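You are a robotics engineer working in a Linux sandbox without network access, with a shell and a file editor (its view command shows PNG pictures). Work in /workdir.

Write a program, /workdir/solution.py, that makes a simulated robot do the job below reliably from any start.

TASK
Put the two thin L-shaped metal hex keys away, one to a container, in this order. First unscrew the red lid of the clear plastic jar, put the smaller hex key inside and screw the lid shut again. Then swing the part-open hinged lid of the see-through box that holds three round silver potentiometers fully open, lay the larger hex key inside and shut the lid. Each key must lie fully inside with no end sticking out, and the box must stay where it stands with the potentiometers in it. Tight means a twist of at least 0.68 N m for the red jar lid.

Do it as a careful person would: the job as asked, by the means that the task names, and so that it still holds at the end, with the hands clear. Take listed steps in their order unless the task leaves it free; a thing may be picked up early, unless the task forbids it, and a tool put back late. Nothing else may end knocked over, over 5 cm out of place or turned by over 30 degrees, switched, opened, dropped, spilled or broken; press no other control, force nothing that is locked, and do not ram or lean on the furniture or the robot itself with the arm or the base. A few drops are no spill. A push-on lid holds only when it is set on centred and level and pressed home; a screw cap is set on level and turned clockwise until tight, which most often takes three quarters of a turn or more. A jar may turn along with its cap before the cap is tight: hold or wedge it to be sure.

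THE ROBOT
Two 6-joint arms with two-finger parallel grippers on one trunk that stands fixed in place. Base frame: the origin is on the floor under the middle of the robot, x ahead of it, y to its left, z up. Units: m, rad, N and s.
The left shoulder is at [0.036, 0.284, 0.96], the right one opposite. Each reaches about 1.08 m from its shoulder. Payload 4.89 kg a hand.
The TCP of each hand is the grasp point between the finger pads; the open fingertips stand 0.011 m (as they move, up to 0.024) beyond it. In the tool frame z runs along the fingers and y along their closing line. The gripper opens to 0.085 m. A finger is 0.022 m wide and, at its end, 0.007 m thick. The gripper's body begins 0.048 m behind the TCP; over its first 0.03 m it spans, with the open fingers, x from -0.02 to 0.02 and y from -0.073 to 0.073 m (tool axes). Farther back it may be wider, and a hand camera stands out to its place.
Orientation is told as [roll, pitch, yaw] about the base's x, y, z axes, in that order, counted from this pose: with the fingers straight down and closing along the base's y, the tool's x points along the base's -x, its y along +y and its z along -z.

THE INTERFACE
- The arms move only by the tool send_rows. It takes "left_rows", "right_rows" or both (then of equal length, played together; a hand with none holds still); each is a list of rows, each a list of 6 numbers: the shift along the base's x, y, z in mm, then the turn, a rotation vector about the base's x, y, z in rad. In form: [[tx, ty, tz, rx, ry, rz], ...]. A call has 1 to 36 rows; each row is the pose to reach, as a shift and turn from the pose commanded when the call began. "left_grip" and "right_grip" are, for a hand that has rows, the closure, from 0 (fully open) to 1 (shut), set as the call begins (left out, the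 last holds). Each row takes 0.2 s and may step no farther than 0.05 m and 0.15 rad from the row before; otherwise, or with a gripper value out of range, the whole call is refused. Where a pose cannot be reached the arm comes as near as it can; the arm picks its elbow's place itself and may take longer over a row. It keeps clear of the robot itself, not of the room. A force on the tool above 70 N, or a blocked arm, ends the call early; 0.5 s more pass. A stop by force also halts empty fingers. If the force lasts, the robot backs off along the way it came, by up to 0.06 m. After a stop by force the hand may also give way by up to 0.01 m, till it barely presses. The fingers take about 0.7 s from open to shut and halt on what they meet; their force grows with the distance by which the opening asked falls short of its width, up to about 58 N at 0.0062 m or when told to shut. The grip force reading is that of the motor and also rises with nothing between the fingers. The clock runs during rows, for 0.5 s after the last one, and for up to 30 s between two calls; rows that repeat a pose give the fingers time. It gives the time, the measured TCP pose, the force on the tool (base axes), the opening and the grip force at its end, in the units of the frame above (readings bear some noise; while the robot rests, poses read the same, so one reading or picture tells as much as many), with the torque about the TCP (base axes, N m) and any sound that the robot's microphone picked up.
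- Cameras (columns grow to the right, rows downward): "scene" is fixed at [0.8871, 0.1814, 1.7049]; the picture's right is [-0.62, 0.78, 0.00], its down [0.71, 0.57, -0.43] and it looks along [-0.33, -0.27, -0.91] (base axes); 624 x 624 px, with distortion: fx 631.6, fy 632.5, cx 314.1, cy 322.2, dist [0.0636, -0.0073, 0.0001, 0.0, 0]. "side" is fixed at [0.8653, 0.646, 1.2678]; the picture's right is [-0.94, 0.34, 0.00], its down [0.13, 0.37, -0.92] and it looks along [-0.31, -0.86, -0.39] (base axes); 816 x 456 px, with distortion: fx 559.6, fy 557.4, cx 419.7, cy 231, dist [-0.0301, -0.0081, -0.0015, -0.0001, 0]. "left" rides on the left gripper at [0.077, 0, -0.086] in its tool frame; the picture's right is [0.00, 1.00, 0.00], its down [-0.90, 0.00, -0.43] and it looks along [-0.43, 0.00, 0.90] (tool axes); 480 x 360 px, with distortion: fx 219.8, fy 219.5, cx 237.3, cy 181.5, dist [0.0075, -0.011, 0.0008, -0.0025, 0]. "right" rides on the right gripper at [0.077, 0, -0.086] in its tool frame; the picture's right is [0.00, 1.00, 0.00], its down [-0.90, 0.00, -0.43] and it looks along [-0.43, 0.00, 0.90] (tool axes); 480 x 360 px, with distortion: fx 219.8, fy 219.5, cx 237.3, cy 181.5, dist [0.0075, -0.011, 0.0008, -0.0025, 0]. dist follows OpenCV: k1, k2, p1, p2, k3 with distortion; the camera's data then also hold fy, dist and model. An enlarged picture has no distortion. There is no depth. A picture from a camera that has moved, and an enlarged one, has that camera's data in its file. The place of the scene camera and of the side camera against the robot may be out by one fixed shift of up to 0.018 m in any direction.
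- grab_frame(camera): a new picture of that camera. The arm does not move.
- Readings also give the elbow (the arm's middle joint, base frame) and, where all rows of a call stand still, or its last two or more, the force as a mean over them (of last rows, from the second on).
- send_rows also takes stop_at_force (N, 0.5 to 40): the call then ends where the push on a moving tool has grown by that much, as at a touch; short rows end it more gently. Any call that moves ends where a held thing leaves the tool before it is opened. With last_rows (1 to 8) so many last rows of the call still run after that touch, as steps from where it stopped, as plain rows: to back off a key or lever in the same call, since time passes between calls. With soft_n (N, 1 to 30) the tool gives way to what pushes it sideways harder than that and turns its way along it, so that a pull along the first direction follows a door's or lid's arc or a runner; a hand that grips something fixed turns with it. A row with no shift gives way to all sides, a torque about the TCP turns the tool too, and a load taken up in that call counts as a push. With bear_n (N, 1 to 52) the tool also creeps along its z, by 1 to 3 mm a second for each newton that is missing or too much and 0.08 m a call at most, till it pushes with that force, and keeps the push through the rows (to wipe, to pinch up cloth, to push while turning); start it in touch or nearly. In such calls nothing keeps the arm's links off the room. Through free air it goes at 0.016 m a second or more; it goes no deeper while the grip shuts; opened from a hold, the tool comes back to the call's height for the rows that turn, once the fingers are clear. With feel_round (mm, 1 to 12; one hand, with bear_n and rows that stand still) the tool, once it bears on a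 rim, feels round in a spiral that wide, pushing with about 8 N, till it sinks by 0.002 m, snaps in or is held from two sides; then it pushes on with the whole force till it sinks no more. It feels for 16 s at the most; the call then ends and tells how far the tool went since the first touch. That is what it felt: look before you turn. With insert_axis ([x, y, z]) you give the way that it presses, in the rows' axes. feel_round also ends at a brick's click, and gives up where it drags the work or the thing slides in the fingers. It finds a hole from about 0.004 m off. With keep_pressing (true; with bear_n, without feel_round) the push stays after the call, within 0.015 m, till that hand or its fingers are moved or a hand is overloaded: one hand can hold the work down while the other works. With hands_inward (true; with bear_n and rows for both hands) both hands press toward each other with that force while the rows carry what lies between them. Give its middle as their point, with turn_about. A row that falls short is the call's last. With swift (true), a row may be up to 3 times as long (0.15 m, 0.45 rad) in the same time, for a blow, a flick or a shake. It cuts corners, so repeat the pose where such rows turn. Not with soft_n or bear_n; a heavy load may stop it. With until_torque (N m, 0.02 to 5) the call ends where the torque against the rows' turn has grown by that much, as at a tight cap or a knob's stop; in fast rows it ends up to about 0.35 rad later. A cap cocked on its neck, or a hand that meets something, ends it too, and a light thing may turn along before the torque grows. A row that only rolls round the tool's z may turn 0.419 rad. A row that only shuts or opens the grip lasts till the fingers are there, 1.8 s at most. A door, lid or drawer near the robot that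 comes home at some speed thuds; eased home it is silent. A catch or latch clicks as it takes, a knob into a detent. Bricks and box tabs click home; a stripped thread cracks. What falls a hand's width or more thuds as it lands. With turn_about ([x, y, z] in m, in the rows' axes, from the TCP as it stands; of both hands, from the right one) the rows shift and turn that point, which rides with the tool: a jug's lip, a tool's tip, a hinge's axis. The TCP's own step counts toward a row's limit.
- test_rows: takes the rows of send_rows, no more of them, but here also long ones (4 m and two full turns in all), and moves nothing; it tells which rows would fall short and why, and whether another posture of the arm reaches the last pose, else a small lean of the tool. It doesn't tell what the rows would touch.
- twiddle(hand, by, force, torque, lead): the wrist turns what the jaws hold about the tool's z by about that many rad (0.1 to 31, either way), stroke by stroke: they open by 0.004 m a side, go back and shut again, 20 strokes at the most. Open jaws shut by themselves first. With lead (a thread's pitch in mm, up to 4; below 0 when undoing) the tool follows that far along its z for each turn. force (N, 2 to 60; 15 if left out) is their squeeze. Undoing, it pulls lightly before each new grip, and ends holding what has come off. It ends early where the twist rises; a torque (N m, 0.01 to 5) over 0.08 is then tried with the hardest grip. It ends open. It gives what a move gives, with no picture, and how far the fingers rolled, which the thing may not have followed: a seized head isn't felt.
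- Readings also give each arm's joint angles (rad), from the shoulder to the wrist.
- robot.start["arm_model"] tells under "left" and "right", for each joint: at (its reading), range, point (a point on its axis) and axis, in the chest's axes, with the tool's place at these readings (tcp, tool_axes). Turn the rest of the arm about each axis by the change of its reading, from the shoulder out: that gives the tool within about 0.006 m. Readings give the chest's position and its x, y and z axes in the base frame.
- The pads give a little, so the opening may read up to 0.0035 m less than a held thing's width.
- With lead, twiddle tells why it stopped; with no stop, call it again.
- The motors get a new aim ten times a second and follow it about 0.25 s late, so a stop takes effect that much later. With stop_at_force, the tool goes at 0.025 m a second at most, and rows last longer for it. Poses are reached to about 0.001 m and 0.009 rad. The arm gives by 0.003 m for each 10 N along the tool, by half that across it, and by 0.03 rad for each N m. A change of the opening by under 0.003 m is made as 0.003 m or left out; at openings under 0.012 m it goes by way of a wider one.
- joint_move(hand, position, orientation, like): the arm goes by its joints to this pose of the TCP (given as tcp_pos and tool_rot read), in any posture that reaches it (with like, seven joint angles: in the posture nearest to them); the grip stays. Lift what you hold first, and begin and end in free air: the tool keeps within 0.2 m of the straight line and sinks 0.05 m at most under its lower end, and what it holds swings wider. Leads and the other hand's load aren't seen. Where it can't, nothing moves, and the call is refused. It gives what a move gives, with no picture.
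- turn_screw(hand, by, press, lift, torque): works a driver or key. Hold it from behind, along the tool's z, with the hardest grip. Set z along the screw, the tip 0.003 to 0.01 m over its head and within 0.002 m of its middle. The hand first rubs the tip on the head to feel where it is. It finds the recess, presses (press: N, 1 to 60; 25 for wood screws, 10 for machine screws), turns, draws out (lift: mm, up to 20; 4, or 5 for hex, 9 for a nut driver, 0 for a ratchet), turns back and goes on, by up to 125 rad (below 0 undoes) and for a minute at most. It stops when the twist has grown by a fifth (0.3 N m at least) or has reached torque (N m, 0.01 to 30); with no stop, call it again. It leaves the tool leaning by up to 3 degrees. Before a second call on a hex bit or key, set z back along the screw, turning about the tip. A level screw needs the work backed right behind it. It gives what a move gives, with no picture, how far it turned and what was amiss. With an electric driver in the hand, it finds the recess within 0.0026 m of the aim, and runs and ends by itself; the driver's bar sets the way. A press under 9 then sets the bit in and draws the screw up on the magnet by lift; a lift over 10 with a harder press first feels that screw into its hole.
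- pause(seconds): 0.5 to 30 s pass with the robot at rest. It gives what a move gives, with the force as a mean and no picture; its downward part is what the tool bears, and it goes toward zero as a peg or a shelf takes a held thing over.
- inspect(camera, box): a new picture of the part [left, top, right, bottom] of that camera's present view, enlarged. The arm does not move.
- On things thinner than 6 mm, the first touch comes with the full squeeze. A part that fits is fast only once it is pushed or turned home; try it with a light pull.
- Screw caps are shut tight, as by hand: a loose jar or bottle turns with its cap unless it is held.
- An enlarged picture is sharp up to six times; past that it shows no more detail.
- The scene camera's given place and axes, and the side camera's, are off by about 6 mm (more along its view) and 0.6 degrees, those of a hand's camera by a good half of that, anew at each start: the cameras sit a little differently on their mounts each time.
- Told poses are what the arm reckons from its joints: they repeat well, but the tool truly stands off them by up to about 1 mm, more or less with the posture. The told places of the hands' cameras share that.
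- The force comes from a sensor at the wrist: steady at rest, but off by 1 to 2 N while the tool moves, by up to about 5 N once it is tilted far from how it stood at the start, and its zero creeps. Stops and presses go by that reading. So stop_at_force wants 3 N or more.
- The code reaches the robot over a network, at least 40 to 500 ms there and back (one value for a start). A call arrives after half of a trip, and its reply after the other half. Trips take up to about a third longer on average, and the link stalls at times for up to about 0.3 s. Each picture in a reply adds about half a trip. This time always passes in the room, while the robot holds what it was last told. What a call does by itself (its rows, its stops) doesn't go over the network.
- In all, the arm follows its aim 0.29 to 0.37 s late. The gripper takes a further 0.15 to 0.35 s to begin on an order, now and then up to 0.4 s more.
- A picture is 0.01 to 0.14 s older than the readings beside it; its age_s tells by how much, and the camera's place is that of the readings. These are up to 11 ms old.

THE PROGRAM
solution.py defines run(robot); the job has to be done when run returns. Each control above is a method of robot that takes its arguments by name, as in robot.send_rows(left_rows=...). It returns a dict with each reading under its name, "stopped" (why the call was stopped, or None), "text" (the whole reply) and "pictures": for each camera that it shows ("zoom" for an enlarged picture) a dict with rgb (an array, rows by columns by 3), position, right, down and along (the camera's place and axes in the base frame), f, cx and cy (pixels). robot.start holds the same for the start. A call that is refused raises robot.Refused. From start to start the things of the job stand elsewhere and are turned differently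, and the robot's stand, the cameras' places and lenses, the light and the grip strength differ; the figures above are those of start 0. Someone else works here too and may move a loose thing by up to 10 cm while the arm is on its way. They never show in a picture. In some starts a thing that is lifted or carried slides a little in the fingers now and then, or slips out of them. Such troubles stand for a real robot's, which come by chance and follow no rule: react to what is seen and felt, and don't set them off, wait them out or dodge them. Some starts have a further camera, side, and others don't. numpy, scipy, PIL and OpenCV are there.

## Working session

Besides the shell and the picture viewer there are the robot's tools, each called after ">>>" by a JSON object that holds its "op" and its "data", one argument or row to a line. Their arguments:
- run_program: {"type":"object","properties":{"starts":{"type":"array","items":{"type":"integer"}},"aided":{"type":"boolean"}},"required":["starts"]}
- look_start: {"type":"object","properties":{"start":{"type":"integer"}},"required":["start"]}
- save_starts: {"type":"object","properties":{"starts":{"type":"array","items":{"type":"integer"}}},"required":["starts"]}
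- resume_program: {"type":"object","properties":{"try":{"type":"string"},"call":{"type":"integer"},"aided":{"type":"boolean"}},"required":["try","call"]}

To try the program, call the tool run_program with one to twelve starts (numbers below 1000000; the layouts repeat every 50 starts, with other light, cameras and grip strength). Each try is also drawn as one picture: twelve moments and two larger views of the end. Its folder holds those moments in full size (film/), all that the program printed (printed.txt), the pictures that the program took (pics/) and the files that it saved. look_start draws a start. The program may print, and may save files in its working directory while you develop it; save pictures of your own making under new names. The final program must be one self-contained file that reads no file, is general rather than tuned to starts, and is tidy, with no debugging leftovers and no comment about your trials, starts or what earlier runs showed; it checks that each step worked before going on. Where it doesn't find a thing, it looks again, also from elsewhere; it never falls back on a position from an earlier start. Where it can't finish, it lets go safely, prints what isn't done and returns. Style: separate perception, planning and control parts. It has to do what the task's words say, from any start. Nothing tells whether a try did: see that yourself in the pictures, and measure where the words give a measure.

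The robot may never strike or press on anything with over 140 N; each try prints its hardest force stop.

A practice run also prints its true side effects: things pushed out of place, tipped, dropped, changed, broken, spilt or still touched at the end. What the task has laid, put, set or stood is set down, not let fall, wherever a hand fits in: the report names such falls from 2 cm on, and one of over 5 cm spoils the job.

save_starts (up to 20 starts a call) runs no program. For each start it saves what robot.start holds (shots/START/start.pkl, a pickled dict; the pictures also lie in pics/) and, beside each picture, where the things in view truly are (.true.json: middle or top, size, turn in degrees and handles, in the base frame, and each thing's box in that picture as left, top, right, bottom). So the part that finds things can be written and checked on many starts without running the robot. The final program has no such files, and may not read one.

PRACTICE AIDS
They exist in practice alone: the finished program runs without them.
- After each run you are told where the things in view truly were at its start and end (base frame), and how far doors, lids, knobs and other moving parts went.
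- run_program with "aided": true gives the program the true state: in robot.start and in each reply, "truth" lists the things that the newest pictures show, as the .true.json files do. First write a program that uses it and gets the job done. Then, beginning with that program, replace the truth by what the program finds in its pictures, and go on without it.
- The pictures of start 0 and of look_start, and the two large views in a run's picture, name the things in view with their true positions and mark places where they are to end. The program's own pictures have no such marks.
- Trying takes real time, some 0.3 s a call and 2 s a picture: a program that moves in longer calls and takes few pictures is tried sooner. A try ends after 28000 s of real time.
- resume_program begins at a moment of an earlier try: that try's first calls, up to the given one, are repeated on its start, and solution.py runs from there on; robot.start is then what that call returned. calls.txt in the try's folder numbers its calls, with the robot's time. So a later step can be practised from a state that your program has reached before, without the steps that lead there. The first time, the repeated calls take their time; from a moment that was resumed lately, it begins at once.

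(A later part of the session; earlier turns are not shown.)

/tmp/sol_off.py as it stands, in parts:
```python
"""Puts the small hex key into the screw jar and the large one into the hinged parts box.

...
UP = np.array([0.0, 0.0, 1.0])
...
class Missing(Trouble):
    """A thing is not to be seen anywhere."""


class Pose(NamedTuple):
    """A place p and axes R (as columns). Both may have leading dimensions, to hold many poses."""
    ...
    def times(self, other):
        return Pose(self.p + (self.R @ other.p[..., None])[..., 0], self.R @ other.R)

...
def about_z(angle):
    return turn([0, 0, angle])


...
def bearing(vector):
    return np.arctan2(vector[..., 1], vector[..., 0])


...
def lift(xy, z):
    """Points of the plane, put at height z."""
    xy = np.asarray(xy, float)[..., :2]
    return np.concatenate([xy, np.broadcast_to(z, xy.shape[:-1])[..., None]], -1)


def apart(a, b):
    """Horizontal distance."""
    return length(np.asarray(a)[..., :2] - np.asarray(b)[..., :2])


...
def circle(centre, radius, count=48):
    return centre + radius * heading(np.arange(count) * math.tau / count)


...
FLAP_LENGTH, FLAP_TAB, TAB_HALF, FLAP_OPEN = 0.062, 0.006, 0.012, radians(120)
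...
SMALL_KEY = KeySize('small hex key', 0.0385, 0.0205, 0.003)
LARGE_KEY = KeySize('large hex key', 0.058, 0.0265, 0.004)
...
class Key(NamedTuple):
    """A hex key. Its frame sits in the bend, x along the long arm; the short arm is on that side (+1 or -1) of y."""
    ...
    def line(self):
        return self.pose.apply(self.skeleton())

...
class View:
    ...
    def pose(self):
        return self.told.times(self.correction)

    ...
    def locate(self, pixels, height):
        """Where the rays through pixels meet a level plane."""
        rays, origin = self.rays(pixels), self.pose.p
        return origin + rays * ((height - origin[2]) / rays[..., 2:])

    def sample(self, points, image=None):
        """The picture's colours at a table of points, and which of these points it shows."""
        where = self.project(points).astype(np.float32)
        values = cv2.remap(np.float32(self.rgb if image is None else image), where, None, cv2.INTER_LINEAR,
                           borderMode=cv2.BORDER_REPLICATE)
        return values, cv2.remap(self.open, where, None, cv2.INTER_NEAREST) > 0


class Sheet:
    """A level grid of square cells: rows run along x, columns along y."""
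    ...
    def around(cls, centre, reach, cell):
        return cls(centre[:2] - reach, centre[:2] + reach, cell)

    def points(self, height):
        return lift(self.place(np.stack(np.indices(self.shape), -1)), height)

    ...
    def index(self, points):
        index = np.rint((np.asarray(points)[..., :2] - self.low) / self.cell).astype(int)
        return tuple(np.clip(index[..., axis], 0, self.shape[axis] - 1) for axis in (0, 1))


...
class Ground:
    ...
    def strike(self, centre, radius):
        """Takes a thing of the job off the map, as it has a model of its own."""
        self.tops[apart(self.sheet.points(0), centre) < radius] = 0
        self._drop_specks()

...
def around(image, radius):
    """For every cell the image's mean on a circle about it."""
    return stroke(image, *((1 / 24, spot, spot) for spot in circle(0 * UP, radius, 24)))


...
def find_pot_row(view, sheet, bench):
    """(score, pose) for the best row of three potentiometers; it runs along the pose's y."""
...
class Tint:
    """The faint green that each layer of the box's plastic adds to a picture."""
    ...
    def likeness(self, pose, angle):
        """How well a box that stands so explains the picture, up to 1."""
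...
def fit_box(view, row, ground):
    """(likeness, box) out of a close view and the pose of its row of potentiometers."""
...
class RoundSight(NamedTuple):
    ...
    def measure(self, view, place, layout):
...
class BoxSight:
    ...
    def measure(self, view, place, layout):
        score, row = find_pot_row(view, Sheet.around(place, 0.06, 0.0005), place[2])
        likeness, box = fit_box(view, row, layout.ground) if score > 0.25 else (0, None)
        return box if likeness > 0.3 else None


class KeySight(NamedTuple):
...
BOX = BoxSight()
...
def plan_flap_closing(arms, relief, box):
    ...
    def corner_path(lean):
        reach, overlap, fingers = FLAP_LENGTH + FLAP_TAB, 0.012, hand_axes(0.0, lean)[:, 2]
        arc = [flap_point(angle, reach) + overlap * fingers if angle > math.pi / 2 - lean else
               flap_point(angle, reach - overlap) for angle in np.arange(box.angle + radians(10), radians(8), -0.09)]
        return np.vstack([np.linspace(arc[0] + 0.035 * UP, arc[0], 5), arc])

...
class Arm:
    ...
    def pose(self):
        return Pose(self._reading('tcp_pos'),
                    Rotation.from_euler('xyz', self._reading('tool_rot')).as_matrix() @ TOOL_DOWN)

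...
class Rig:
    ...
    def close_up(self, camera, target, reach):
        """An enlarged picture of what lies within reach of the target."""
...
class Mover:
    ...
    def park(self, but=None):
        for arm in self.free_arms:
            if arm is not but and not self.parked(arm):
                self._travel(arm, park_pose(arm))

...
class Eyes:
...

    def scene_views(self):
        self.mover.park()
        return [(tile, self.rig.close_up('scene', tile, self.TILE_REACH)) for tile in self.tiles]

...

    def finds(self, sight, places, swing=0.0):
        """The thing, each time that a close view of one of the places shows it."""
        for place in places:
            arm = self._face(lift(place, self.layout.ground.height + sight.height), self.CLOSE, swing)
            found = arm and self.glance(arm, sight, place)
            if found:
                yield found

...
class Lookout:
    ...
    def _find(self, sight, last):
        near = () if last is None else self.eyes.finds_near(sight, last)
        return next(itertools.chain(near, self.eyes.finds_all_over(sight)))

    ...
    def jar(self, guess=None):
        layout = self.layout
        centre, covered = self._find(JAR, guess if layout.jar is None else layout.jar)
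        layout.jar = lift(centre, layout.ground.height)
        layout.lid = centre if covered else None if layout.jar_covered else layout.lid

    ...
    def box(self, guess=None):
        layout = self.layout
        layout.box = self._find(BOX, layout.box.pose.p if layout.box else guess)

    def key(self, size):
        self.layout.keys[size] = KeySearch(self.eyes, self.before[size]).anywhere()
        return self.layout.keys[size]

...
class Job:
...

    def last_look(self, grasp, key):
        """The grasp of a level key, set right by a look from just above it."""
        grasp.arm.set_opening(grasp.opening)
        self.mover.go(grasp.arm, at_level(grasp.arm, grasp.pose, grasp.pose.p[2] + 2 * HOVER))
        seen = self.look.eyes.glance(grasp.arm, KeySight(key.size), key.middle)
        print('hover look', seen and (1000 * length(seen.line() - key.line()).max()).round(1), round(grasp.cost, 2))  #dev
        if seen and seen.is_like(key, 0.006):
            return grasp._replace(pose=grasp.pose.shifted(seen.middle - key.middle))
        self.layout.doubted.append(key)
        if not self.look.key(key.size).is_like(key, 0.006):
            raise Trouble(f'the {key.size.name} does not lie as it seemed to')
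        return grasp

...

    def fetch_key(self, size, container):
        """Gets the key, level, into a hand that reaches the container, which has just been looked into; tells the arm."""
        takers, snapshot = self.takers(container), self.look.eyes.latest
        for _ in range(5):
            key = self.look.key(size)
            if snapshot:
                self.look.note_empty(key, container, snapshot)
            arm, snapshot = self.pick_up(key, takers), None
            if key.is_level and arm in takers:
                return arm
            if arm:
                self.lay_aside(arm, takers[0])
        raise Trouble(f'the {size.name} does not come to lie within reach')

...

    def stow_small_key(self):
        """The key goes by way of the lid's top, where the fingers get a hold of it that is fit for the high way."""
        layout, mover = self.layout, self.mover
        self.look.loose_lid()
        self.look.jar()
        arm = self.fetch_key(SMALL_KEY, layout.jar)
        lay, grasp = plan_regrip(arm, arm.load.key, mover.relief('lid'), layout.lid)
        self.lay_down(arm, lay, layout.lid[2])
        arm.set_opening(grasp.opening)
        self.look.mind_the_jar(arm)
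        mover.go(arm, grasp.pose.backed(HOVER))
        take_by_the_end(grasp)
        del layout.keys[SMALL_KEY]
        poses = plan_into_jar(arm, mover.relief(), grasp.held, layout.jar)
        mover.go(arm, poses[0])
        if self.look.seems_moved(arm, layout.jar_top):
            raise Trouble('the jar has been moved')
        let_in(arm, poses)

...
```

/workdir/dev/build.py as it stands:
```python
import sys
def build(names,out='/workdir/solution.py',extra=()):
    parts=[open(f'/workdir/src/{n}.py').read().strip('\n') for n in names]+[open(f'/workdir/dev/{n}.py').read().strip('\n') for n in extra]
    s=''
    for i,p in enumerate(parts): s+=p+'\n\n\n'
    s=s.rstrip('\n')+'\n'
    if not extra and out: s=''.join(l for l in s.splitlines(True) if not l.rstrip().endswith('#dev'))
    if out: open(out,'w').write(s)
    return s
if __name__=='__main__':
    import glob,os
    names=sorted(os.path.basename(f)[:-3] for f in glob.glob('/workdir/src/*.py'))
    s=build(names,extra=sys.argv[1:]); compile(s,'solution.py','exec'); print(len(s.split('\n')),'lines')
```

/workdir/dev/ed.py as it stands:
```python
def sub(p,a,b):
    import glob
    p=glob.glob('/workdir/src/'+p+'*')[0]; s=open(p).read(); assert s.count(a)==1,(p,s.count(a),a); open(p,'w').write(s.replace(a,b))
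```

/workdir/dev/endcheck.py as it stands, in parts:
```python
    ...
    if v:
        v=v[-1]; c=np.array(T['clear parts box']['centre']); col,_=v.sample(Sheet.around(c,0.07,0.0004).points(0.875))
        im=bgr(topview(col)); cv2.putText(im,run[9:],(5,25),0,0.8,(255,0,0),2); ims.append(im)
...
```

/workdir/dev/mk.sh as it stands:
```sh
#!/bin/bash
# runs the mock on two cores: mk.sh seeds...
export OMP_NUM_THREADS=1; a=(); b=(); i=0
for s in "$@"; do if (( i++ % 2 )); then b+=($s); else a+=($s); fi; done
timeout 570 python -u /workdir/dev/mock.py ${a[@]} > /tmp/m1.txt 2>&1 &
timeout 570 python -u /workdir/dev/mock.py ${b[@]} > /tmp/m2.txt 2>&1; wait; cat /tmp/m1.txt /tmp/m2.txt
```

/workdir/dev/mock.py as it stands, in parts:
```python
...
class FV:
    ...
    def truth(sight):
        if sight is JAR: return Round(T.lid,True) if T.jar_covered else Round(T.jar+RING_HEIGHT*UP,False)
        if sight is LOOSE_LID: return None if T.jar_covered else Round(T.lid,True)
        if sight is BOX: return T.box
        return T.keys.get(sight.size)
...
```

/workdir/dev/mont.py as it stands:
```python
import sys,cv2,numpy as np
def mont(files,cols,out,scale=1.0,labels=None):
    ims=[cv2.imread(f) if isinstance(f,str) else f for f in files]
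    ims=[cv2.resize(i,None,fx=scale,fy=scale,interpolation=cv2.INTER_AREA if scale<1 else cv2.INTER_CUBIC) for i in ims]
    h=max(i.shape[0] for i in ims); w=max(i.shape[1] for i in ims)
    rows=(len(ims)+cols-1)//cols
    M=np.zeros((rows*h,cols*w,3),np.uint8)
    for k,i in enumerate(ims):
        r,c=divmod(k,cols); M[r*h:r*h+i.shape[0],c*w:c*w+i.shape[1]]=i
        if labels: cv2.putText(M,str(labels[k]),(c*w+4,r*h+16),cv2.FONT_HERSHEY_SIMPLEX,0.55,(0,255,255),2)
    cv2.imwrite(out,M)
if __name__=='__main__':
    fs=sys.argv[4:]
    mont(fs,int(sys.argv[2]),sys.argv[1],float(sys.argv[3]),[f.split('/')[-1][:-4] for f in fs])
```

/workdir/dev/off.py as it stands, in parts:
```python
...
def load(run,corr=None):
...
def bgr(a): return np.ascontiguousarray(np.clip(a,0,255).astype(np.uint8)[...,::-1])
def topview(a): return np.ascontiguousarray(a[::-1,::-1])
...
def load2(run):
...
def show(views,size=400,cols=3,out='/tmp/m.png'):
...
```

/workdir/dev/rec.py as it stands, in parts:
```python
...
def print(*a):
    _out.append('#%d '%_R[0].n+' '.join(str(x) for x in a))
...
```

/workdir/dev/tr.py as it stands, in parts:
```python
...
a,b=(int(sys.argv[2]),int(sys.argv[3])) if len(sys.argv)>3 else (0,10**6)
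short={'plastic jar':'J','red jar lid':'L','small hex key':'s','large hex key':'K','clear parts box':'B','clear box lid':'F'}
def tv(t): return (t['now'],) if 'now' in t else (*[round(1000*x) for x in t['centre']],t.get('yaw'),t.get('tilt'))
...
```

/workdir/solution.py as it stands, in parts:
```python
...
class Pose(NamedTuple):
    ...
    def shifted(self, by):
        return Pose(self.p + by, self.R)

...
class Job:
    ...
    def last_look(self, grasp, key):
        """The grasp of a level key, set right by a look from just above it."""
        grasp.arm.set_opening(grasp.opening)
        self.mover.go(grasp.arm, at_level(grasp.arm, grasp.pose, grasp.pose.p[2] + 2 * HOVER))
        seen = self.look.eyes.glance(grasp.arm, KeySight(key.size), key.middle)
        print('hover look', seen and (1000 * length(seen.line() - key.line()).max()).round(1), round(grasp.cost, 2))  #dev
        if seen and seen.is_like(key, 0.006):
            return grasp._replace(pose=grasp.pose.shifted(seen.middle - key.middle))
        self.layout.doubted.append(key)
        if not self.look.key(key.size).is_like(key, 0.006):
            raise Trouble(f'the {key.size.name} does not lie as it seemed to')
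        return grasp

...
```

```bash
cd /workdir && cat src/25_box.py; cat > /tmp/b9.py <<'E'
exec(open('/workdir/dev/off.py').read())
V,L=load2('029_start88')
show([V[k] for k in (197,207,237,244)],size=480,cols=4)
E
python /tmp/b9.py
```

```text
# ======================================================================================
# Perception: the parts box
# ======================================================================================

def pot_scores(view, sheet, bench):
    """For every cell: does the round edge of a potentiometer's top run about it?"""
    colours, shown = view.sample(sheet.points(bench + POT_HEIGHT))
    logs = cv2.GaussianBlur(np.log(colours + 20), (0, 0), 0.0005 / sheet.cell)
    slopes = np.stack(np.gradient(logs, axis=(0, 1)), -1) * (0.001 / sheet.cell * shown[..., None, None])
    scores = 0
    for way in circle(0 * UP, 1, 24):
        outward, sideways = (abs(slopes @ np.float32(axis[:2])).max(-1) for axis in (way, np.cross(way, UP)))
        spot = way * POT_RADIUS / sheet.cell
        scores += stroke((outward - sideways) / (outward + sideways + 0.04), (1 / 24, spot, spot))
    return scores


def find_pot_row(view, sheet, bench):
    """(score, pose) for the best row of three potentiometers; it runs along the pose's y."""
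    scores = cv2.dilate(pot_scores(view, sheet, bench), disc(0.0012 / sheet.cell))
    best = -np.inf, None
    for yaw in np.radians(np.arange(-90, 90, 3)):
        step = heading(yaw + math.pi / 2) * POT_PITCH / sheet.cell
        three = np.array([scores, stroke(scores, (1, step, step)), stroke(scores, (1, -step, -step))])
        row = (three.min(0) + three.mean(0)) / 2
        if row.max() > best[0]:
            best = row.max(), Pose(lift(sheet.place(np.unravel_index(row.argmax(), row.shape)), bench), about_z(yaw))
    return best


def box_faces(angle):
    """(tint, corners in the box's frame) of its floor, the two skins of its walls, its flap and the flap's tab."""
    faces = []
    for inset in (0.0, BOX_WALL):
        floor = lift((BOX_HALF - inset) * np.array([(-1, -1), (1, -1), (1, 1), (-1, 1)]), inset)
        faces += [(0.25, floor)] + [(0.5, np.vstack([ends, lift(ends[::-1], BOX_HEIGHT)]))
                                    for ends in np.stack([floor, np.roll(floor, 1, 0)], 1)]
    for near, far, half in ((0, FLAP_LENGTH, BOX_HALF[1]), (FLAP_LENGTH - 0.002, FLAP_LENGTH + FLAP_TAB, TAB_HALF)):
        faces.append((1.0, np.array([flap_point(angle, radius) + (0, side * half, 0)
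                                     for radius, side in ((near, -1), (near, 1), (far, 1), (far, -1))])))
    return faces


class Tint:
    """The faint green that each layer of the box's plastic adds to a picture."""
    SURROUND, BORDER = (71, 71), (35, 35)

    def __init__(self, view, ground):
        self.view, self.scale = view, 200 / view.size.min()
        backdrop = view.locate(np.stack(np.indices(view.open.shape)[::-1], -1), ground.height + 0.01)
        usable = np.float32((view.open > 0) & (view.rgb.max(-1) < 250) & (view.rgb.min(-1) > 20)
                            & (ground.clutter(0.004)[ground.sheet.index(backdrop)] == 0))
        colours, self.weight = (cv2.resize(image, None, fx=self.scale, fy=self.scale, interpolation=cv2.INTER_AREA)
                                for image in (np.float32(view.rgb), usable))
        green = np.log(colours + 5) @ np.float32([-0.59, 1, -0.41])
        green -= np.median(green)
        self.weight = self.weight ** 4 / (1 + ((green - 0.02) / 0.05) ** 8)
        self.detail = self._detail(green)

    def _detail(self, image):
        usual = cv2.blur(image * self.weight, self.SURROUND) / (cv2.blur(self.weight, self.SURROUND) + 1e-3)
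        return (image - usual) * self.weight

    def likeness(self, pose, angle):
        """How well a box that stands so explains the picture, up to 1."""
        layers = np.zeros(self.weight.shape, np.float32)
        for tint, face in box_faces(angle):
            corners = np.int32(16 * ((self.view.project(pose.apply(face)) + 0.5) * self.scale - 0.5))
            layers += cv2.fillConvexPoly(np.zeros(layers.shape, np.uint8), corners, 255 * tint, cv2.LINE_AA, 4)
        near = cv2.blur(layers, self.BORDER) > 1
        model, seen = self._detail(layers)[near], self.detail[near]
        return float(model @ seen / (length(model) * length(seen) + 1e-9))


def fit_box(view, row, ground):
    """(likeness, box) out of a close view and the pose of its row of potentiometers."""
    tint = Tint(view, ground)

    def placed(values):
        """Shift in mm, turn and flap angle in degrees."""
        return row.times(Pose(lift(values / 1000, 0.0), about_z(radians(values[2])))), radians(values[3])

    def misfit(values):
        return -tint.likeness(*placed(values))

    places = [(-1000 * POT_OFFSET, 0, 0), (1000 * POT_OFFSET, 0, 180)]
    for _ in range(2):
        guess = min((np.r_[place, angle] for place in places for angle in np.arange(0, 125, 2.5)), key=misfit)
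        simplex = guess + np.vstack([np.zeros(4), np.diag([1.5, 1.5, 1.5, 3])])
        fit = optimize.minimize(misfit, guess, method='Nelder-Mead',
                                options={'initial_simplex': simplex, 'xatol': 0.1, 'fatol': 1e-3})
        places = [fit.x[:3]]
    pose, angle = placed(fit.x)
    pots = pose.local(row.apply(np.outer([-1, 0, 1], [0, POT_PITCH, 0])))
    return -fit.fun, Box(pose, np.clip(angle, 0, FLAP_OPEN), pots)
```

View /tmp/m.png

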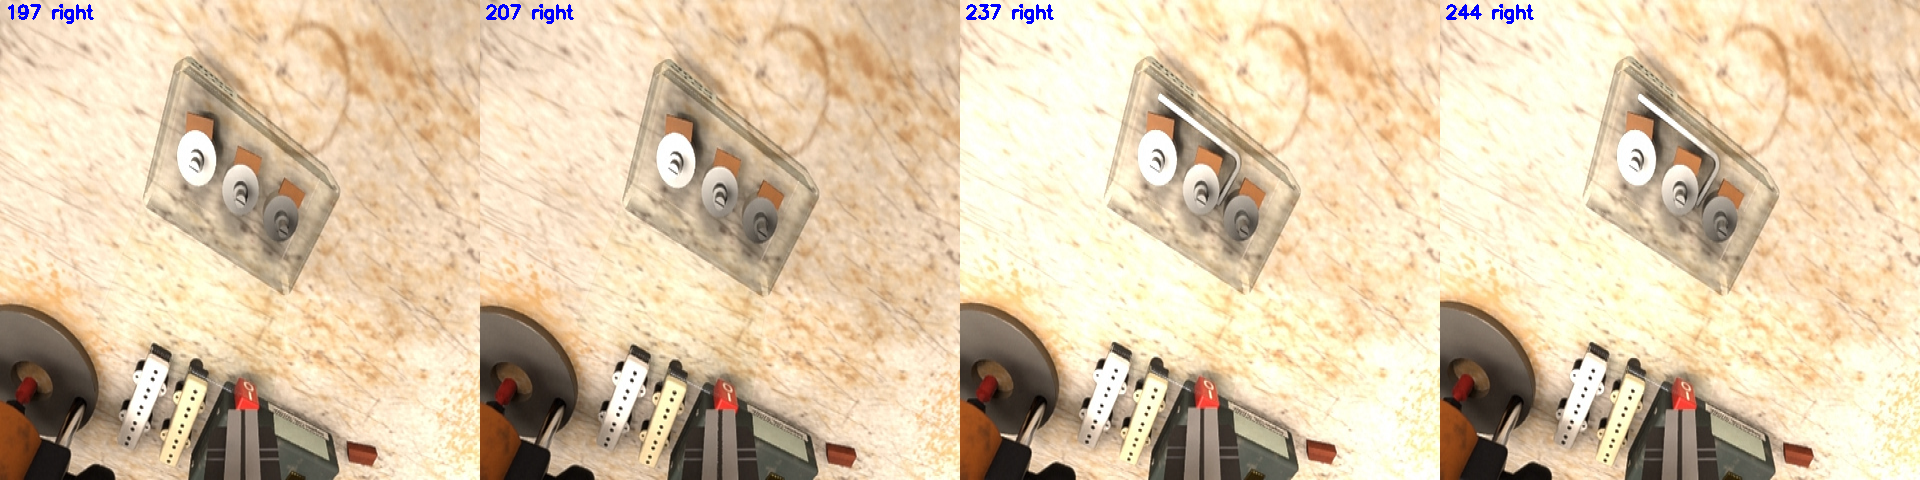

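```bash
cd /workdir && cat > /tmp/b10.py <<'E'
exec(open('/workdir/dev/off.py').read())
rows=[]
for f in sorted(glob.glob('runs/02[6-9]*/log.pkl'))[int(sys.argv[1])::2]:
    run=f.split('/')[1]; V,L=load2(run); g=L.ground
    for k,v in V.items():
        if not isinstance(k,int) or '/box/' not in v.tag or 'glance' not in v.tag or 'clear box lid' not in v.truth: continue
        true=v.truth['clear box lid']['now']; b=lift(v.truth['clear parts box']['centre'],g.height)
        sc,row=find_pot_row(v,Sheet.around(b,0.06,0.0005),g.height); lk,box=fit_box(v,row,g); t=Tint(v,g)
        A=np.arange(0,125,2.5); c=np.array([t.likeness(box.pose,radians(a)) for a in A])
        at=lambda a: c[abs(A-a)<4].max()
        rows.append((run[1:].replace('_start','_'),k,true,np.degrees(box.angle),lk,c.max()-at(true),c.max()-at(0),c.max()-at(120),1-np.mean(v.rgb.max(-1)<250)))
pickle.dump(rows,open(f'/tmp/fl{sys.argv[1]}.pkl','wb'))
E
(OMP_NUM_THREADS=1 timeout 560 python /tmp/b10.py 0 & OMP_NUM_THREADS=1 timeout 560 python /tmp/b10.py 1; wait); cat > /tmp/b11.py <<'E'
import pickle,numpy as np
R=pickle.load(open('/tmp/fl0.pkl','rb'))+pickle.load(open('/tmp/fl1.pkl','rb')); X=np.array([r[2:] for r in R]); np.set_printoptions(precision=3,suppress=True,linewidth=200)
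for nm,m in (('shut',X[:,0]<5),('half',abs(X[:,0]-50)<5),('open',X[:,0]>110)):
    print(nm,m.sum(),'err',np.percentile(abs(X[m,1]-X[m,0]),[50,90,100]),'like',np.percentile(X[m,2],[0,5,50]),'deficit true',np.percentile(X[m,3],[50,95,100]),'deficit0',np.percentile(X[m,4],[0,5,50]),'deficit120',np.percentile(X[m,5],[0,5,50]))
for r in R:
    if abs(r[2]-r[3])>4: print(r[:2],np.array(r[2:]))
E
python /tmp/b11.py
```

```text
shut 38 err [2.504 5.141 6.502] like [0.77  0.799 0.851] deficit true [0.    0.003 0.008] deficit0 [0. 0. 0.] deficit120 [0.222 0.471 0.555]
half 81 err [ 0.986  1.501 60.462] like [0.698 0.736 0.81 ] deficit true [0.    0.    0.125] deficit0 [0.016 0.037 0.077] deficit120 [0.059 0.269 0.532]
open 140 err [  0.211  20.908 120.   ] like [0.357 0.542 0.664] deficit true [0.    0.071 0.292] deficit0 [0.006 0.135 0.404] deficit120 [0. 0. 0.]
('26_55', 243) [120.     95.399   0.357   0.227   0.121   0.227   0.   ]
('27_55', 189) [ 49.7   110.162   0.703   0.102   0.035   0.059   0.   ]
('27_66', 215) [119.7   115.273   0.615   0.004   0.395   0.004   0.018]
('28_81', 219) [-0.     5.592  0.829  0.003  0.003  0.482  0.   ]
('28_87', 242) [-0.     4.683  0.809  0.002  0.002  0.469  0.   ]
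('29_88', 197) [119.8    98.845   0.549   0.26    0.123   0.26    0.371]
('29_88', 202) [120.     98.62    0.551   0.279   0.138   0.279   0.355]
('29_88', 208) [120.     99.097   0.587   0.292   0.145   0.292   0.394]
('29_88', 237) [120.     91.424   0.535   0.082   0.167   0.082   0.647]
('29_88', 244) [120.      0.      0.578   0.071   0.006   0.071   0.585]
('29_88', 251) [120.     98.628   0.507   0.234   0.178   0.234   0.308]
('29_95', 253) [-0.     6.502  0.862  0.006  0.006  0.631  0.   ]
('26_72', 37) [ 49.7   107.983   0.698   0.125   0.032   0.124   0.   ]
('27_65', 252) [-0.     5.     0.875  0.002  0.002  0.489  0.053]
('27_67', 261) [-0.     4.925  0.861  0.002  0.002  0.505  0.   ]
('27_74', 212) [119.8   115.15    0.654   0.002   0.549   0.002   0.   ]
('28_80', 252) [-0.     5.47   0.813  0.002  0.002  0.584  0.   ]
('28_84', 219) [-0.     5.     0.842  0.002  0.002  0.501  0.   ]
('28_88', 308) [120.     82.148   0.625   0.05    0.196   0.05    0.636]
('28_88', 341) [120.     95.      0.672   0.033   0.121   0.033   0.482]
('28_88', 401) [120.     81.394   0.71    0.031   0.12    0.031   0.512]
('28_88', 473) [120.     91.682   0.701   0.037   0.123   0.037   0.546]
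('28_88', 544) [120.     90.006   0.678   0.043   0.143   0.043   0.618]
('28_88', 585) [120.     94.61    0.679   0.016   0.136   0.016   0.368]
('28_88', 608) [120.     91.008   0.64    0.058   0.116   0.058   0.607]
('28_88', 741) [120.     98.921   0.685   0.245   0.164   0.245   0.494]
('29_92', 40) [49.7   44.471  0.767  0.     0.037  0.627  0.002]
('29_92', 194) [49.7   76.984  0.698  0.12   0.016  0.094  0.004]
('29_94', 265) [-0.     5.92   0.863  0.008  0.008  0.598  0.001]
```

```bash
cd /workdir && cat > /tmp/b12.py <<'E'
exec(open('/workdir/dev/off.py').read())
rows=[]
for f in sorted(glob.glob('runs/02[6-9]*/log.pkl'))[int(sys.argv[1])::2]:
    run=f.split('/')[1]; V,L=load2(run); g=L.ground; seen=set()
    for k,v in V.items():
        if not isinstance(k,int) or 'scene_views' not in v.tag or 'clear box lid' not in v.truth: continue
        true=v.truth['clear box lid']['now']; b=lift(v.truth['clear parts box']['centre'],g.height)
        if apart(v.locate(v.size/2,g.height),b)>0.115 or round(true/20) in seen: continue
        seen.add(round(true/20))
        sc,row=find_pot_row(v,Sheet.around(b,0.06,0.0005),g.height); lk,box=fit_box(v,row,g); t=Tint(v,g)
        A=np.arange(0,125,2.5); c=np.array([t.likeness(box.pose,radians(a)) for a in A])
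        at=lambda a: c[abs(A-a)<4].max()
        rows.append((run[1:].replace('_start','_'),k,true,np.degrees(box.angle),lk,c.max()-at(true),c.max()-at(0),c.max()-at(120),1-np.mean(v.rgb.max(-1)<250),np.degrees(bearing(box.pose.R[:,0])),1000*apart(box.pose.p,b)))
pickle.dump(rows,open(f'/tmp/fl{sys.argv[1]}.pkl','wb'))
E
(OMP_NUM_THREADS=1 timeout 560 python /tmp/b12.py 0 & OMP_NUM_THREADS=1 timeout 560 python /tmp/b12.py 1; wait); sed -i 's/    print(nm,m.sum()/    if m.any(): print(nm,m.sum()/' /tmp/b11.py; python /tmp/b11.py; grep -H "flap" runs/026_start55/out.txt runs/027_start55/out.txt runs/026_start72/out.txt runs/029_start92/out.txt | cut -c6-
```

```text
half 42 err [ 1.533 22.329 44.707] like [0.711 0.755 0.812] deficit true [0.    0.003 0.105] deficit0 [0.    0.029 0.117] deficit120 [0.143 0.481 0.618]
open 8 err [0.924 2.33  2.634] like [0.753 0.753 0.786] deficit true [0. 0. 0.] deficit0 [0.431 0.468 0.595] deficit120 [0. 0. 0.]
('26_55', 32) [49.7   57.787  0.823  0.     0.151  0.741  0.001 -0.826  1.935]
('27_78', 32) [49.7   72.18   0.793  0.001  0.126  0.636  0.001 -1.014  2.877]
('28_81', 32) [49.7   76.669  0.812  0.002  0.169  0.668  0.     0.13   2.332]
('28_83', 32) [49.7   67.282  0.789  0.003  0.134  0.643  0.    -0.923  0.86 ]
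('28_85', 32) [49.7   80.585  0.711  0.105  0.113  0.143  0.717  0.588  3.907]
('29_93', 33) [49.7   66.045  0.808  0.003  0.138  0.636  0.    -0.729  0.743]
('26_72', 32) [49.7   20.698  0.814  0.     0.007  0.558  0.    -0.713  3.625]
('26_98', 32) [49.7   44.947  0.803  0.008  0.097  0.577  0.002 -0.538  1.111]
('27_74', 32) [49.7   70.674  0.839  0.     0.065  0.766  0.001 -0.416  1.837]
('28_82', 32) [49.7    4.993  0.851  0.001  0.     0.571  0.    -1.526  1.528]
('28_84', 32) [49.7   70.218  0.826  0.     0.119  0.629  0.018 -1.065  2.169]
('28_91', 32) [49.7   38.934  0.875  0.     0.054  0.669  0.    -0.371  1.013]
('29_92', 33) [49.7   62.296  0.842  0.001  0.029  0.603  0.001 -1.595  3.272]
('29_94', 32) [49.7   61.725  0.825  0.     0.072  0.54   0.    -1.     1.956]
('29_99', 32) [49.7   60.188  0.81   0.001  0.161  0.688  0.    -0.669  2.033]
026_start55/out.txt:#190 flap 49.0
026_start55/out.txt:#196 flap 120.0
026_start55/out.txt:#243 flap 120.0
026_start55/out.txt:#251 flap 2.5
027_start55/out.txt:#189 flap 49.3
027_start55/out.txt:#195 flap 120.0
027_start55/out.txt:#240 flap 120.0
027_start55/out.txt:#248 flap 1.3
026_start72/out.txt:#212 flap 48.1
026_start72/out.txt:#218 flap 120.0
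026_start72/out.txt:#241 flap 120.0
026_start72/out.txt:#249 flap 0.9
029_start92/out.txt:#194 flap 49.0
029_start92/out.txt:#200 flap 120.0
029_start92/out.txt:#228 flap 120.0
029_start92/out.txt:#236 flap 2.1
```

```bash
cd /workdir && cat > /tmp/b13.py <<'E'
exec(open('/workdir/dev/off.py').read())
ims=[]
for run,k in (('027_start55',189),('026_start72',37),('029_start92',194),('026_start55',243),('029_start88',197),('029_start88',244)):
    V,L=load2(run); g=L.ground; v=V[k]; b=lift(v.truth['clear parts box']['centre'],g.height)
    sc,row=find_pot_row(v,Sheet.around(b,0.06,0.0005),g.height); lk,box=fit_box(v,row,g); t=Tint(v,g)
    print(run,k,round(sc,2),np.degrees(bearing(row.R[:,0])).round(1),1000*(row.p-b),'fit',round(lk,2),np.degrees(bearing(box.pose.R[:,0])).round(1),1000*(box.pose.p-b),np.degrees(box.angle).round())
    A=np.arange(0,125,10)
    for yaw,off in ((0,-3),(180,3)):
        P=row.times(Pose(np.array([off/1000,0,0]),about_z(radians(yaw)))); print('   ',yaw,np.array([t.likeness(P,radians(a)) for a in A]).round(2))
    ims+=[bgr(v.rgb),cv2.cvtColor(np.uint8(np.clip(128+t.detail*2500,0,255)),cv2.COLOR_GRAY2BGR)]
show(ims,size=330,cols=4)
E
python /tmp/b13.py
```

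```text
027_start55 189 0.67 0.0 [2.5 0.5 0. ] fit 0.7 179.5 [ 5.1973 -1.0356  0.    ] 110.0
    0 [0.66 0.62 0.6  0.6  0.6  0.67 0.56 0.4  0.3  0.31 0.34 0.36 0.36]
    180 [0.66 0.64 0.62 0.61 0.6  0.59 0.6  0.62 0.63 0.55 0.65 0.7  0.62]
026_start72 37 0.46 0.0 [1.5 1.5 0. ] fit 0.7 179.6 [4.2215 1.817  0.    ] 108.0
    0 [0.66 0.66 0.6  0.59 0.59 0.69 0.54 0.31 0.23 0.21 0.24 0.24 0.24]
    180 [0.66 0.62 0.59 0.57 0.56 0.56 0.59 0.65 0.64 0.6  0.67 0.65 0.55]
029_start92 194 0.7 0.0 [2. 2. 0.] fit 0.7 179.5 [4.2102 1.0774 0.    ] 77.0
    0 [0.66 0.64 0.64 0.64 0.64 0.66 0.52 0.31 0.17 0.19 0.26 0.27 0.27]
    180 [0.67 0.63 0.6  0.58 0.57 0.57 0.58 0.63 0.68 0.6  0.63 0.67 0.57]
026_start55 243 0.45 6.0 [1.  0.5 0. ] fit 0.36 176.4 [-0.4687 -0.6898  0.    ] 95.0
    0 [ 0.12  0.15  0.1  -0.   -0.   -0.01  0.03  0.02  0.09  0.15  0.2   0.24  0.24]
    180 [0.16 0.17 0.18 0.17 0.15 0.13 0.15 0.18 0.26 0.27 0.27 0.14 0.12]
029_start88 197 0.68 0.0 [2.  1.5 0. ] fit 0.55 -177.6 [ 3.2243 -4.2878  0.    ] 99.0
    0 [0.34 0.34 0.24 0.08 0.12 0.13 0.21 0.23 0.29 0.34 0.35 0.29 0.32]
    180 [0.19 0.19 0.17 0.16 0.14 0.12 0.12 0.1  0.14 0.18 0.38 0.29 0.15]
029_start88 244 0.69 0.0 [2.5 1.  0. ] fit 0.58 0.4 [1.1351 1.3034 0.    ] 0.0
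    0 [0.43 0.39 0.21 0.06 0.18 0.2  0.3  0.29 0.3  0.34 0.34 0.28 0.27]
    180 [-0.07 -0.08 -0.1  -0.11 -0.13 -0.13 -0.09 -0.15 -0.1  -0.08  0.26  0.28  0.24]
```

View /tmp/m.png

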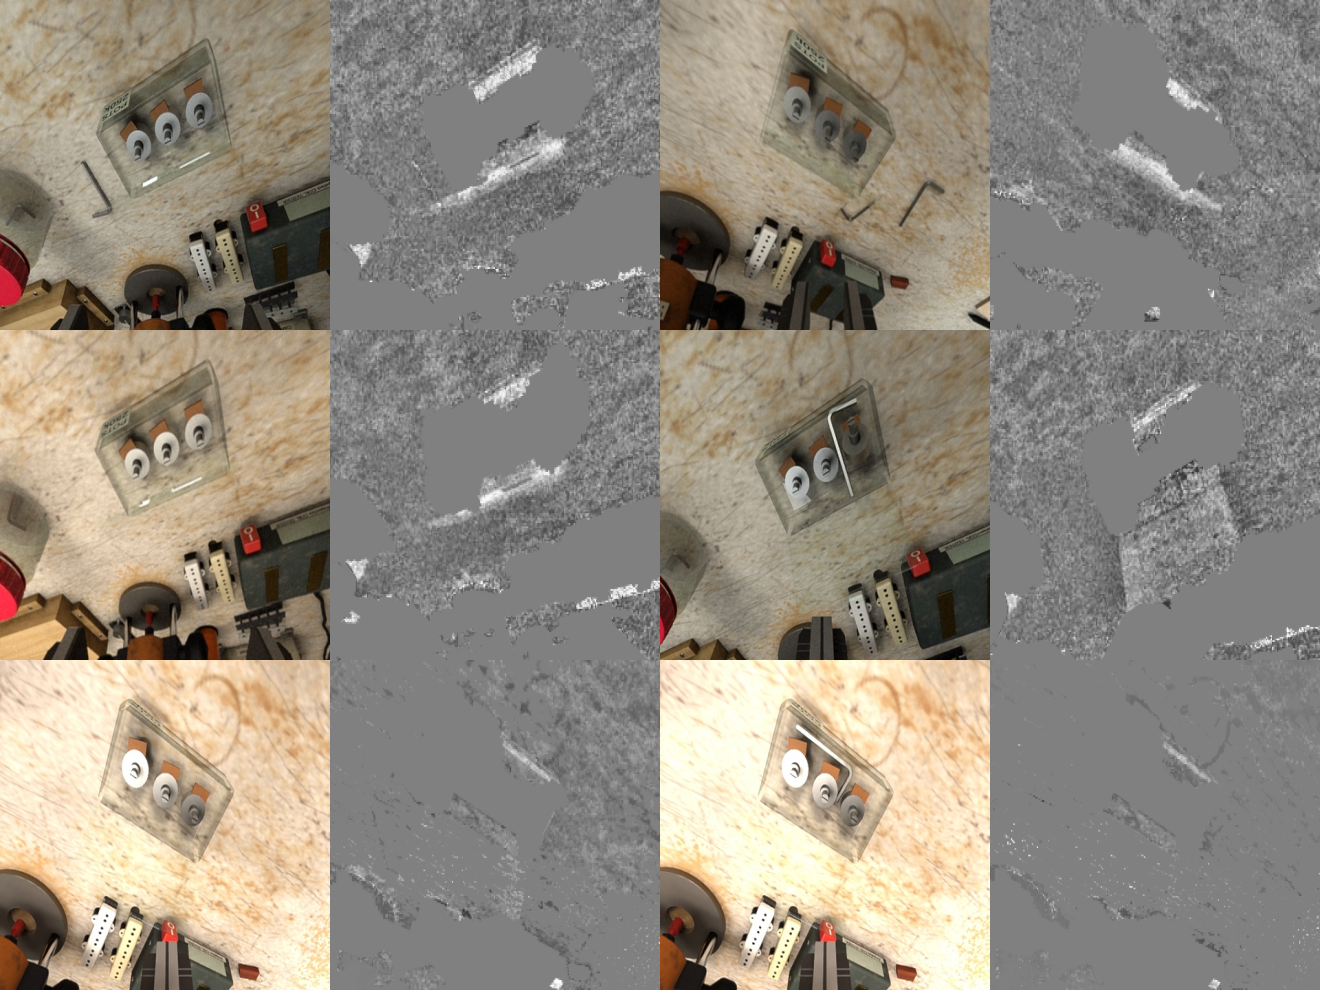

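```bash
cd /workdir && sed -i "s/^        sc,row=find_pot_row/        g.strike(b,0.08); sc,row=find_pot_row/" /tmp/b10.py /tmp/b12.py && (OMP_NUM_THREADS=1 timeout 280 python /tmp/b10.py 0 & OMP_NUM_THREADS=1 timeout 280 python /tmp/b10.py 1; wait); python /tmp/b11.py | grep -v "\[-0\. "; (OMP_NUM_THREADS=1 timeout 280 python /tmp/b12.py 0 & OMP_NUM_THREADS=1 timeout 280 python /tmp/b12.py 1; wait); python /tmp/b11.py
```

```text
shut 38 err [1.412 4.128 5.916] like [0.726 0.747 0.788] deficit true [0.    0.001 0.003] deficit0 [0. 0. 0.] deficit120 [0.133 0.277 0.33 ]
half 81 err [0.83  1.248 1.611] like [0.722 0.739 0.786] deficit true [0. 0. 0.] deficit0 [0.1   0.109 0.14 ] deficit120 [0.147 0.162 0.37 ]
open 140 err [ 0.     3.824 38.016] like [0.56  0.583 0.672] deficit true [0.    0.014 0.038] deficit0 [0.13  0.152 0.257] deficit120 [0. 0. 0.]
('29_88', 197) [119.8    95.      0.668   0.01    0.149   0.01    0.371]
('29_88', 202) [120.     82.841   0.678   0.008   0.16    0.008   0.355]
('29_88', 208) [120.     82.5     0.683   0.015   0.155   0.015   0.394]
('29_88', 237) [120.     92.541   0.639   0.038   0.192   0.038   0.647]
('29_88', 244) [120.     93.582   0.687   0.035   0.153   0.035   0.585]
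('28_88', 308) [120.     91.759   0.655   0.028   0.185   0.028   0.636]
('28_88', 313) [120.     94.366   0.694   0.004   0.162   0.004   0.362]
('28_88', 341) [120.     95.622   0.694   0.013   0.13    0.013   0.482]
('28_88', 401) [120.     81.984   0.711   0.014   0.131   0.014   0.512]
('28_88', 473) [120.     92.833   0.706   0.018   0.148   0.018   0.546]
('28_88', 544) [120.     91.4     0.685   0.024   0.164   0.024   0.618]
('28_88', 585) [120.     94.941   0.7     0.003   0.143   0.003   0.368]
('28_88', 608) [120.     91.217   0.668   0.031   0.144   0.031   0.607]
('28_88', 741) [120.     94.715   0.705   0.011   0.137   0.011   0.494]
half 42 err [0.527 3.545 6.588] like [0.667 0.807 0.843] deficit true [0.    0.    0.006] deficit0 [0.086 0.09  0.136] deficit120 [0.166 0.382 0.614]
open 8 err [0.618 1.52  2.375] like [0.722 0.726 0.76 ] deficit true [0. 0. 0.] deficit0 [0.433 0.446 0.549] deficit120 [0. 0. 0.]
('26_65', 32) [49.7   56.288  0.817  0.     0.094  0.619  0.001  0.232  1.875]
('29_95', 32) [49.7   55.01   0.863  0.006  0.134  0.683  0.    -0.123  0.427]
('26_58', 32) [49.7   54.983  0.801  0.003  0.116  0.5    0.017 -0.471  0.558]
('27_65', 32) [49.7   55.679  0.816  0.     0.092  0.619  0.001  0.116  1.978]
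```

```bash
cd /workdir && cat > /tmp/e4.py <<'E'
exec(open('/workdir/dev/ed.py').read())
sub('50','''        layout = self.layout
        layout.box = self._find(BOX, layout.box.pose.p if layout.box else guess)
''','''        """Where the hand's camera shows the flap other than it was left, the fixed camera has a say as well."""
        layout, known = self.layout, self.layout.box
        box = layout.box = self._find(BOX, known.pose.p if known else guess)
        if known and abs(box.angle - known.angle) > radians(6):
            other = self.eyes.scene_glance(BOX, box.pose.p) or box
            print('second opinion', np.degrees([known.angle, box.angle, other.angle]).round())  #dev
            layout.box = box._replace(angle=min(box.angle, other.angle, key=lambda angle: abs(angle - known.angle)))
''')
sub('50','''    def finds(self, sight, places, swing=0.0):''','''    def scene_glance(self, sight, place):
        self.mover.park()
        return sight.measure(self.rig.close_up('scene', place + sight.height * UP, sight.reach), place, self.layout)

    def finds(self, sight, places, swing=0.0):''')
sub('34','''np.arange(box.angle + radians(10), radians(8), -0.09)''','''np.arange(FLAP_OPEN + radians(10), radians(8), -0.09)''')
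E
python /tmp/e4.py; cat > /tmp/b14.py <<'E'
exec(open('/workdir/dev/off.py').read())
def truekey(t,size):
    off={SMALL_KEY:(14.5,6.5),LARGE_KEY:(22.7,8)}[size]
    R=about_z(radians(t['yaw']+147)); return Key(size,1,Pose(lift(np.array(t['centre'])-R@np.array([*off,0])/1000,0.86+size.thick/2),R))
ims=[]
for run in ('029_start95','029_start87'):
    V,L=load2(run); g=L.ground
    ks=[k for k,v in V.items() if isinstance(k,int) and 'glance' in v.tag and ('stow_small' in v.tag or 'fetch_key' in v.tag or 'last_look' in v.tag or 'anywhere' in v.tag or '_level' in v.tag)]
    h=[k for k in ks if 'last_look' in V[k].tag][0]; ks=[k for k in ks if k<h][-1:]+[k for k in ks if k>=h][:2]
    for k in ks:
        v=V[k]; T=truekey(v.truth['small hex key'],SMALL_KEY); g.strike(v.truth['clear parts box']['centre']*np.ones(3),0.08); key=KeySight(SMALL_KEY).measure(v,lift(T.middle,g.height),L)
        sh=Sheet.around(T.middle,0.04,0.0002); col=bgr(v.sample(sh.points(g.height+0.0015))[0])
        for kk,c in ((T,(0,255,0)),(key,(0,0,255))):
            for p in kk.line() if kk else (): i=sh.index(p); cv2.circle(col,(int(i[1]),int(i[0])),2,c,-1)
        print(run,k,v.tag[-40:],key and key.score); ims.append(topview(col))
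show(ims,size=400,cols=3)
E
python /tmp/b14.py
```

```text
029_start95 103 ywhere/near/_level/finds/glance/close_up 0.44886422
029_start95 116 /pick_up/pinch/last_look/glance/close_up 0.3422756
029_start95 118 ywhere/near/_level/finds/glance/close_up 0.44169515
029_start87 98 ywhere/near/_level/finds/glance/close_up 0.59001637
029_start87 111 /pick_up/pinch/last_look/glance/close_up 0.48321897
029_start87 113 ywhere/near/_level/finds/glance/close_up 0.6042013
```

View /tmp/m.png

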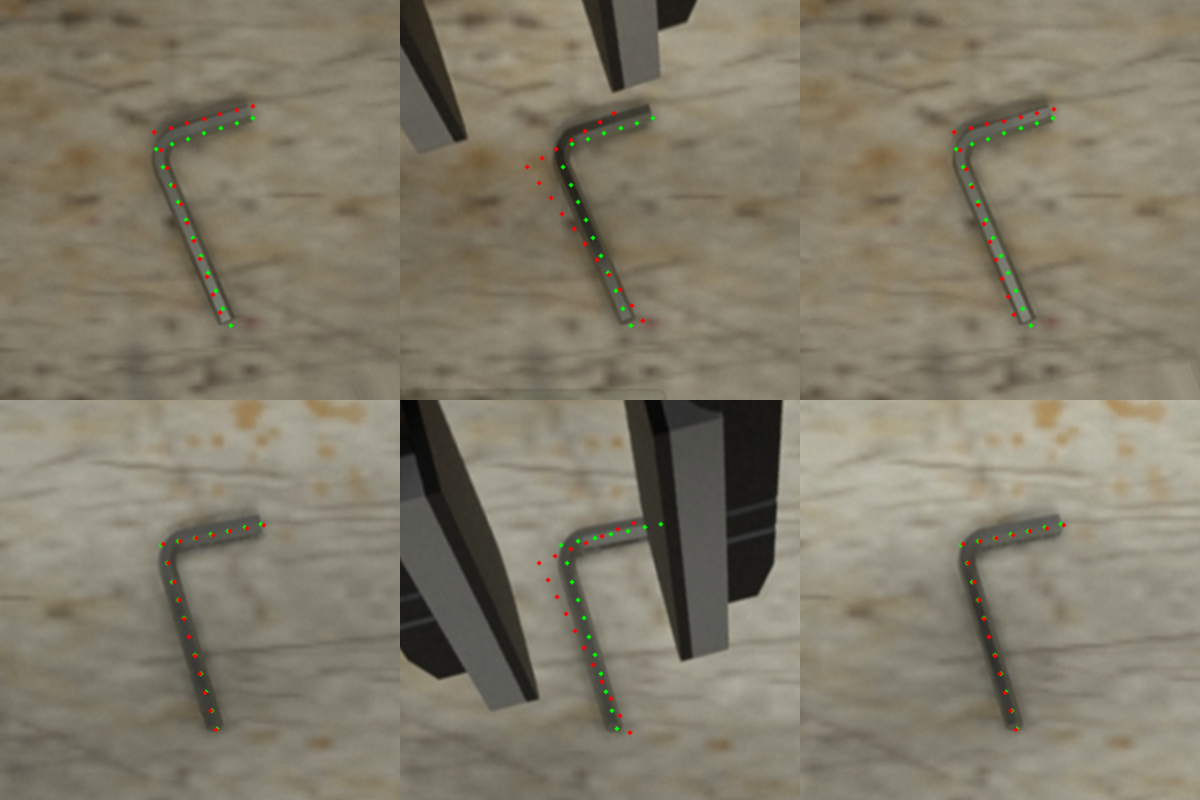

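```bash
cd /workdir && cat > /tmp/b15.py <<'E'
exec(open('/workdir/dev/off.py').read())
def truekey(t,size):
    off={SMALL_KEY:(14.5,6.5),LARGE_KEY:(22.7,8)}[size]
    R=about_z(radians(t['yaw']+147)); return Key(size,1,Pose(lift(np.array(t['centre'])-R@np.array([*off,0])/1000,0.86+size.thick/2),R))
rows=[]
for f in sorted(glob.glob('runs/02[6-9]*/log.pkl'))[int(sys.argv[1])::2]:
    run=f.split('/')[1]; V,L=load2(run); g=L.ground; done=set()
    G=[k for k,v in V.items() if isinstance(k,int) and 'glance' in v.tag]
    for a,b in zip(G,G[1:]):
        if 'last_look/glance' not in V[b].tag: continue
        v=V[b]; c=v.locate(v.size/2,g.height)
        size=min((SMALL_KEY,LARGE_KEY),key=lambda s: apart(c,np.array(v.truth[s.name]['centre'])))
        if size in done: continue
        done.add(size); T=truekey(v.truth[size.name],size)
        if apart(c,T.middle)>0.03: continue
        g.strike(lift(v.truth['clear parts box']['centre'],0),0.08); g.strike(lift(v.truth['plastic jar']['centre'],0),0.06)
        ks=[KeySight(size).measure(V[k],lift(T.middle,g.height),L) for k in (a,b)]
        if all(ks): rows.append([size.thick]+[x for k in ks for x in (*(1000*(k.middle-T.middle)@T.pose.R)[:2],np.degrees(np.sin(bearing(k.pose.R[:,0])-bearing(T.pose.R[:,0]))))])
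pickle.dump(rows,open(f'/tmp/fl{sys.argv[1]}.pkl','wb'))
E
(OMP_NUM_THREADS=1 timeout 560 python /tmp/b15.py 0 & OMP_NUM_THREADS=1 timeout 560 python /tmp/b15.py 1; wait); python - <<'E'
import pickle,numpy as np
X=np.array(pickle.load(open('/tmp/fl0.pkl','rb'))+pickle.load(open('/tmp/fl1.pkl','rb'))); np.set_printoptions(precision=2,suppress=True)
for t in (0.003,0.004):
    Y=X[X[:,0]==t,1:]; Y=np.c_[Y,(Y[:,:2]+Y[:,3:5])/2]; print(t,len(Y),'median',np.median(Y,0),'\n std',Y.std(0),'\n max',abs(Y-np.median(Y,0)).max(0))
E
```

```text
0.003 38 median [ 0.34  0.15 -0.   -0.16  0.77 -1.5   0.18  0.58] 
 std [1.24 1.36 2.42 0.98 1.81 4.78 0.86 1.32] 
 max [ 3.4   2.85  6.98  2.97  5.86 16.33  1.94  3.89]
0.004 36 median [0.33 0.22 1.   0.1  0.57 1.   0.19 0.48] 
 std [2.14 1.95 1.4  1.49 1.48 1.93 1.67 1.67] 
 max [6.06 4.13 4.   3.35 3.48 5.   4.72 3.57]
```

```bash
cd /workdir && cat > /tmp/e5.py <<'E'
exec(open('/workdir/dev/ed.py').read())
sub('60','grasp.pose.shifted(seen.middle - key.middle))','grasp.pose.shifted((seen.middle - key.middle) / 2))')
E
python /tmp/e5.py; SLIP=0.3 dev/mk.sh 12 13 && python dev/build.py rec droptest; tail -5 solution.py
```

```text
12 203 calls 71 pics 1842 rows 11s 2   
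13 174 calls 49 pics 1622 rows 8s 2  ['UNREACH 89 [ 0.911 -0.246  0.942]', 'UNREACH 89 [ 0.911 -0.241  0.953]', 'UNREACH 89 [ 0.911 -0.236  0.964]', 'UNREACH 89 [ 0.911 -0.23   0.975]', 'UNREACH 89 [ 0.909 -0.225  0.984]'] 
2620 lines
                    if margin_of(arm, mover.relief(), pose, np.vstack([hand_points(0.02), held.line()])): break
                mover.go(arm, pose); arm.set_opening(0.012); job.leave_load(arm, layout.ground.height); arm.nudge(0.04 * UP, step=0.01)
                drops += 1; t = robot.truth[size.name]; print('DROP', size.name, layout.box.pose.p.round(4).tolist(), round(float(bearing(layout.box.pose.R[:,0])),3), t['centre'], t['tilt'])
            except Trouble as t:
                print('trouble', t); job.recover(); fails += 1
```

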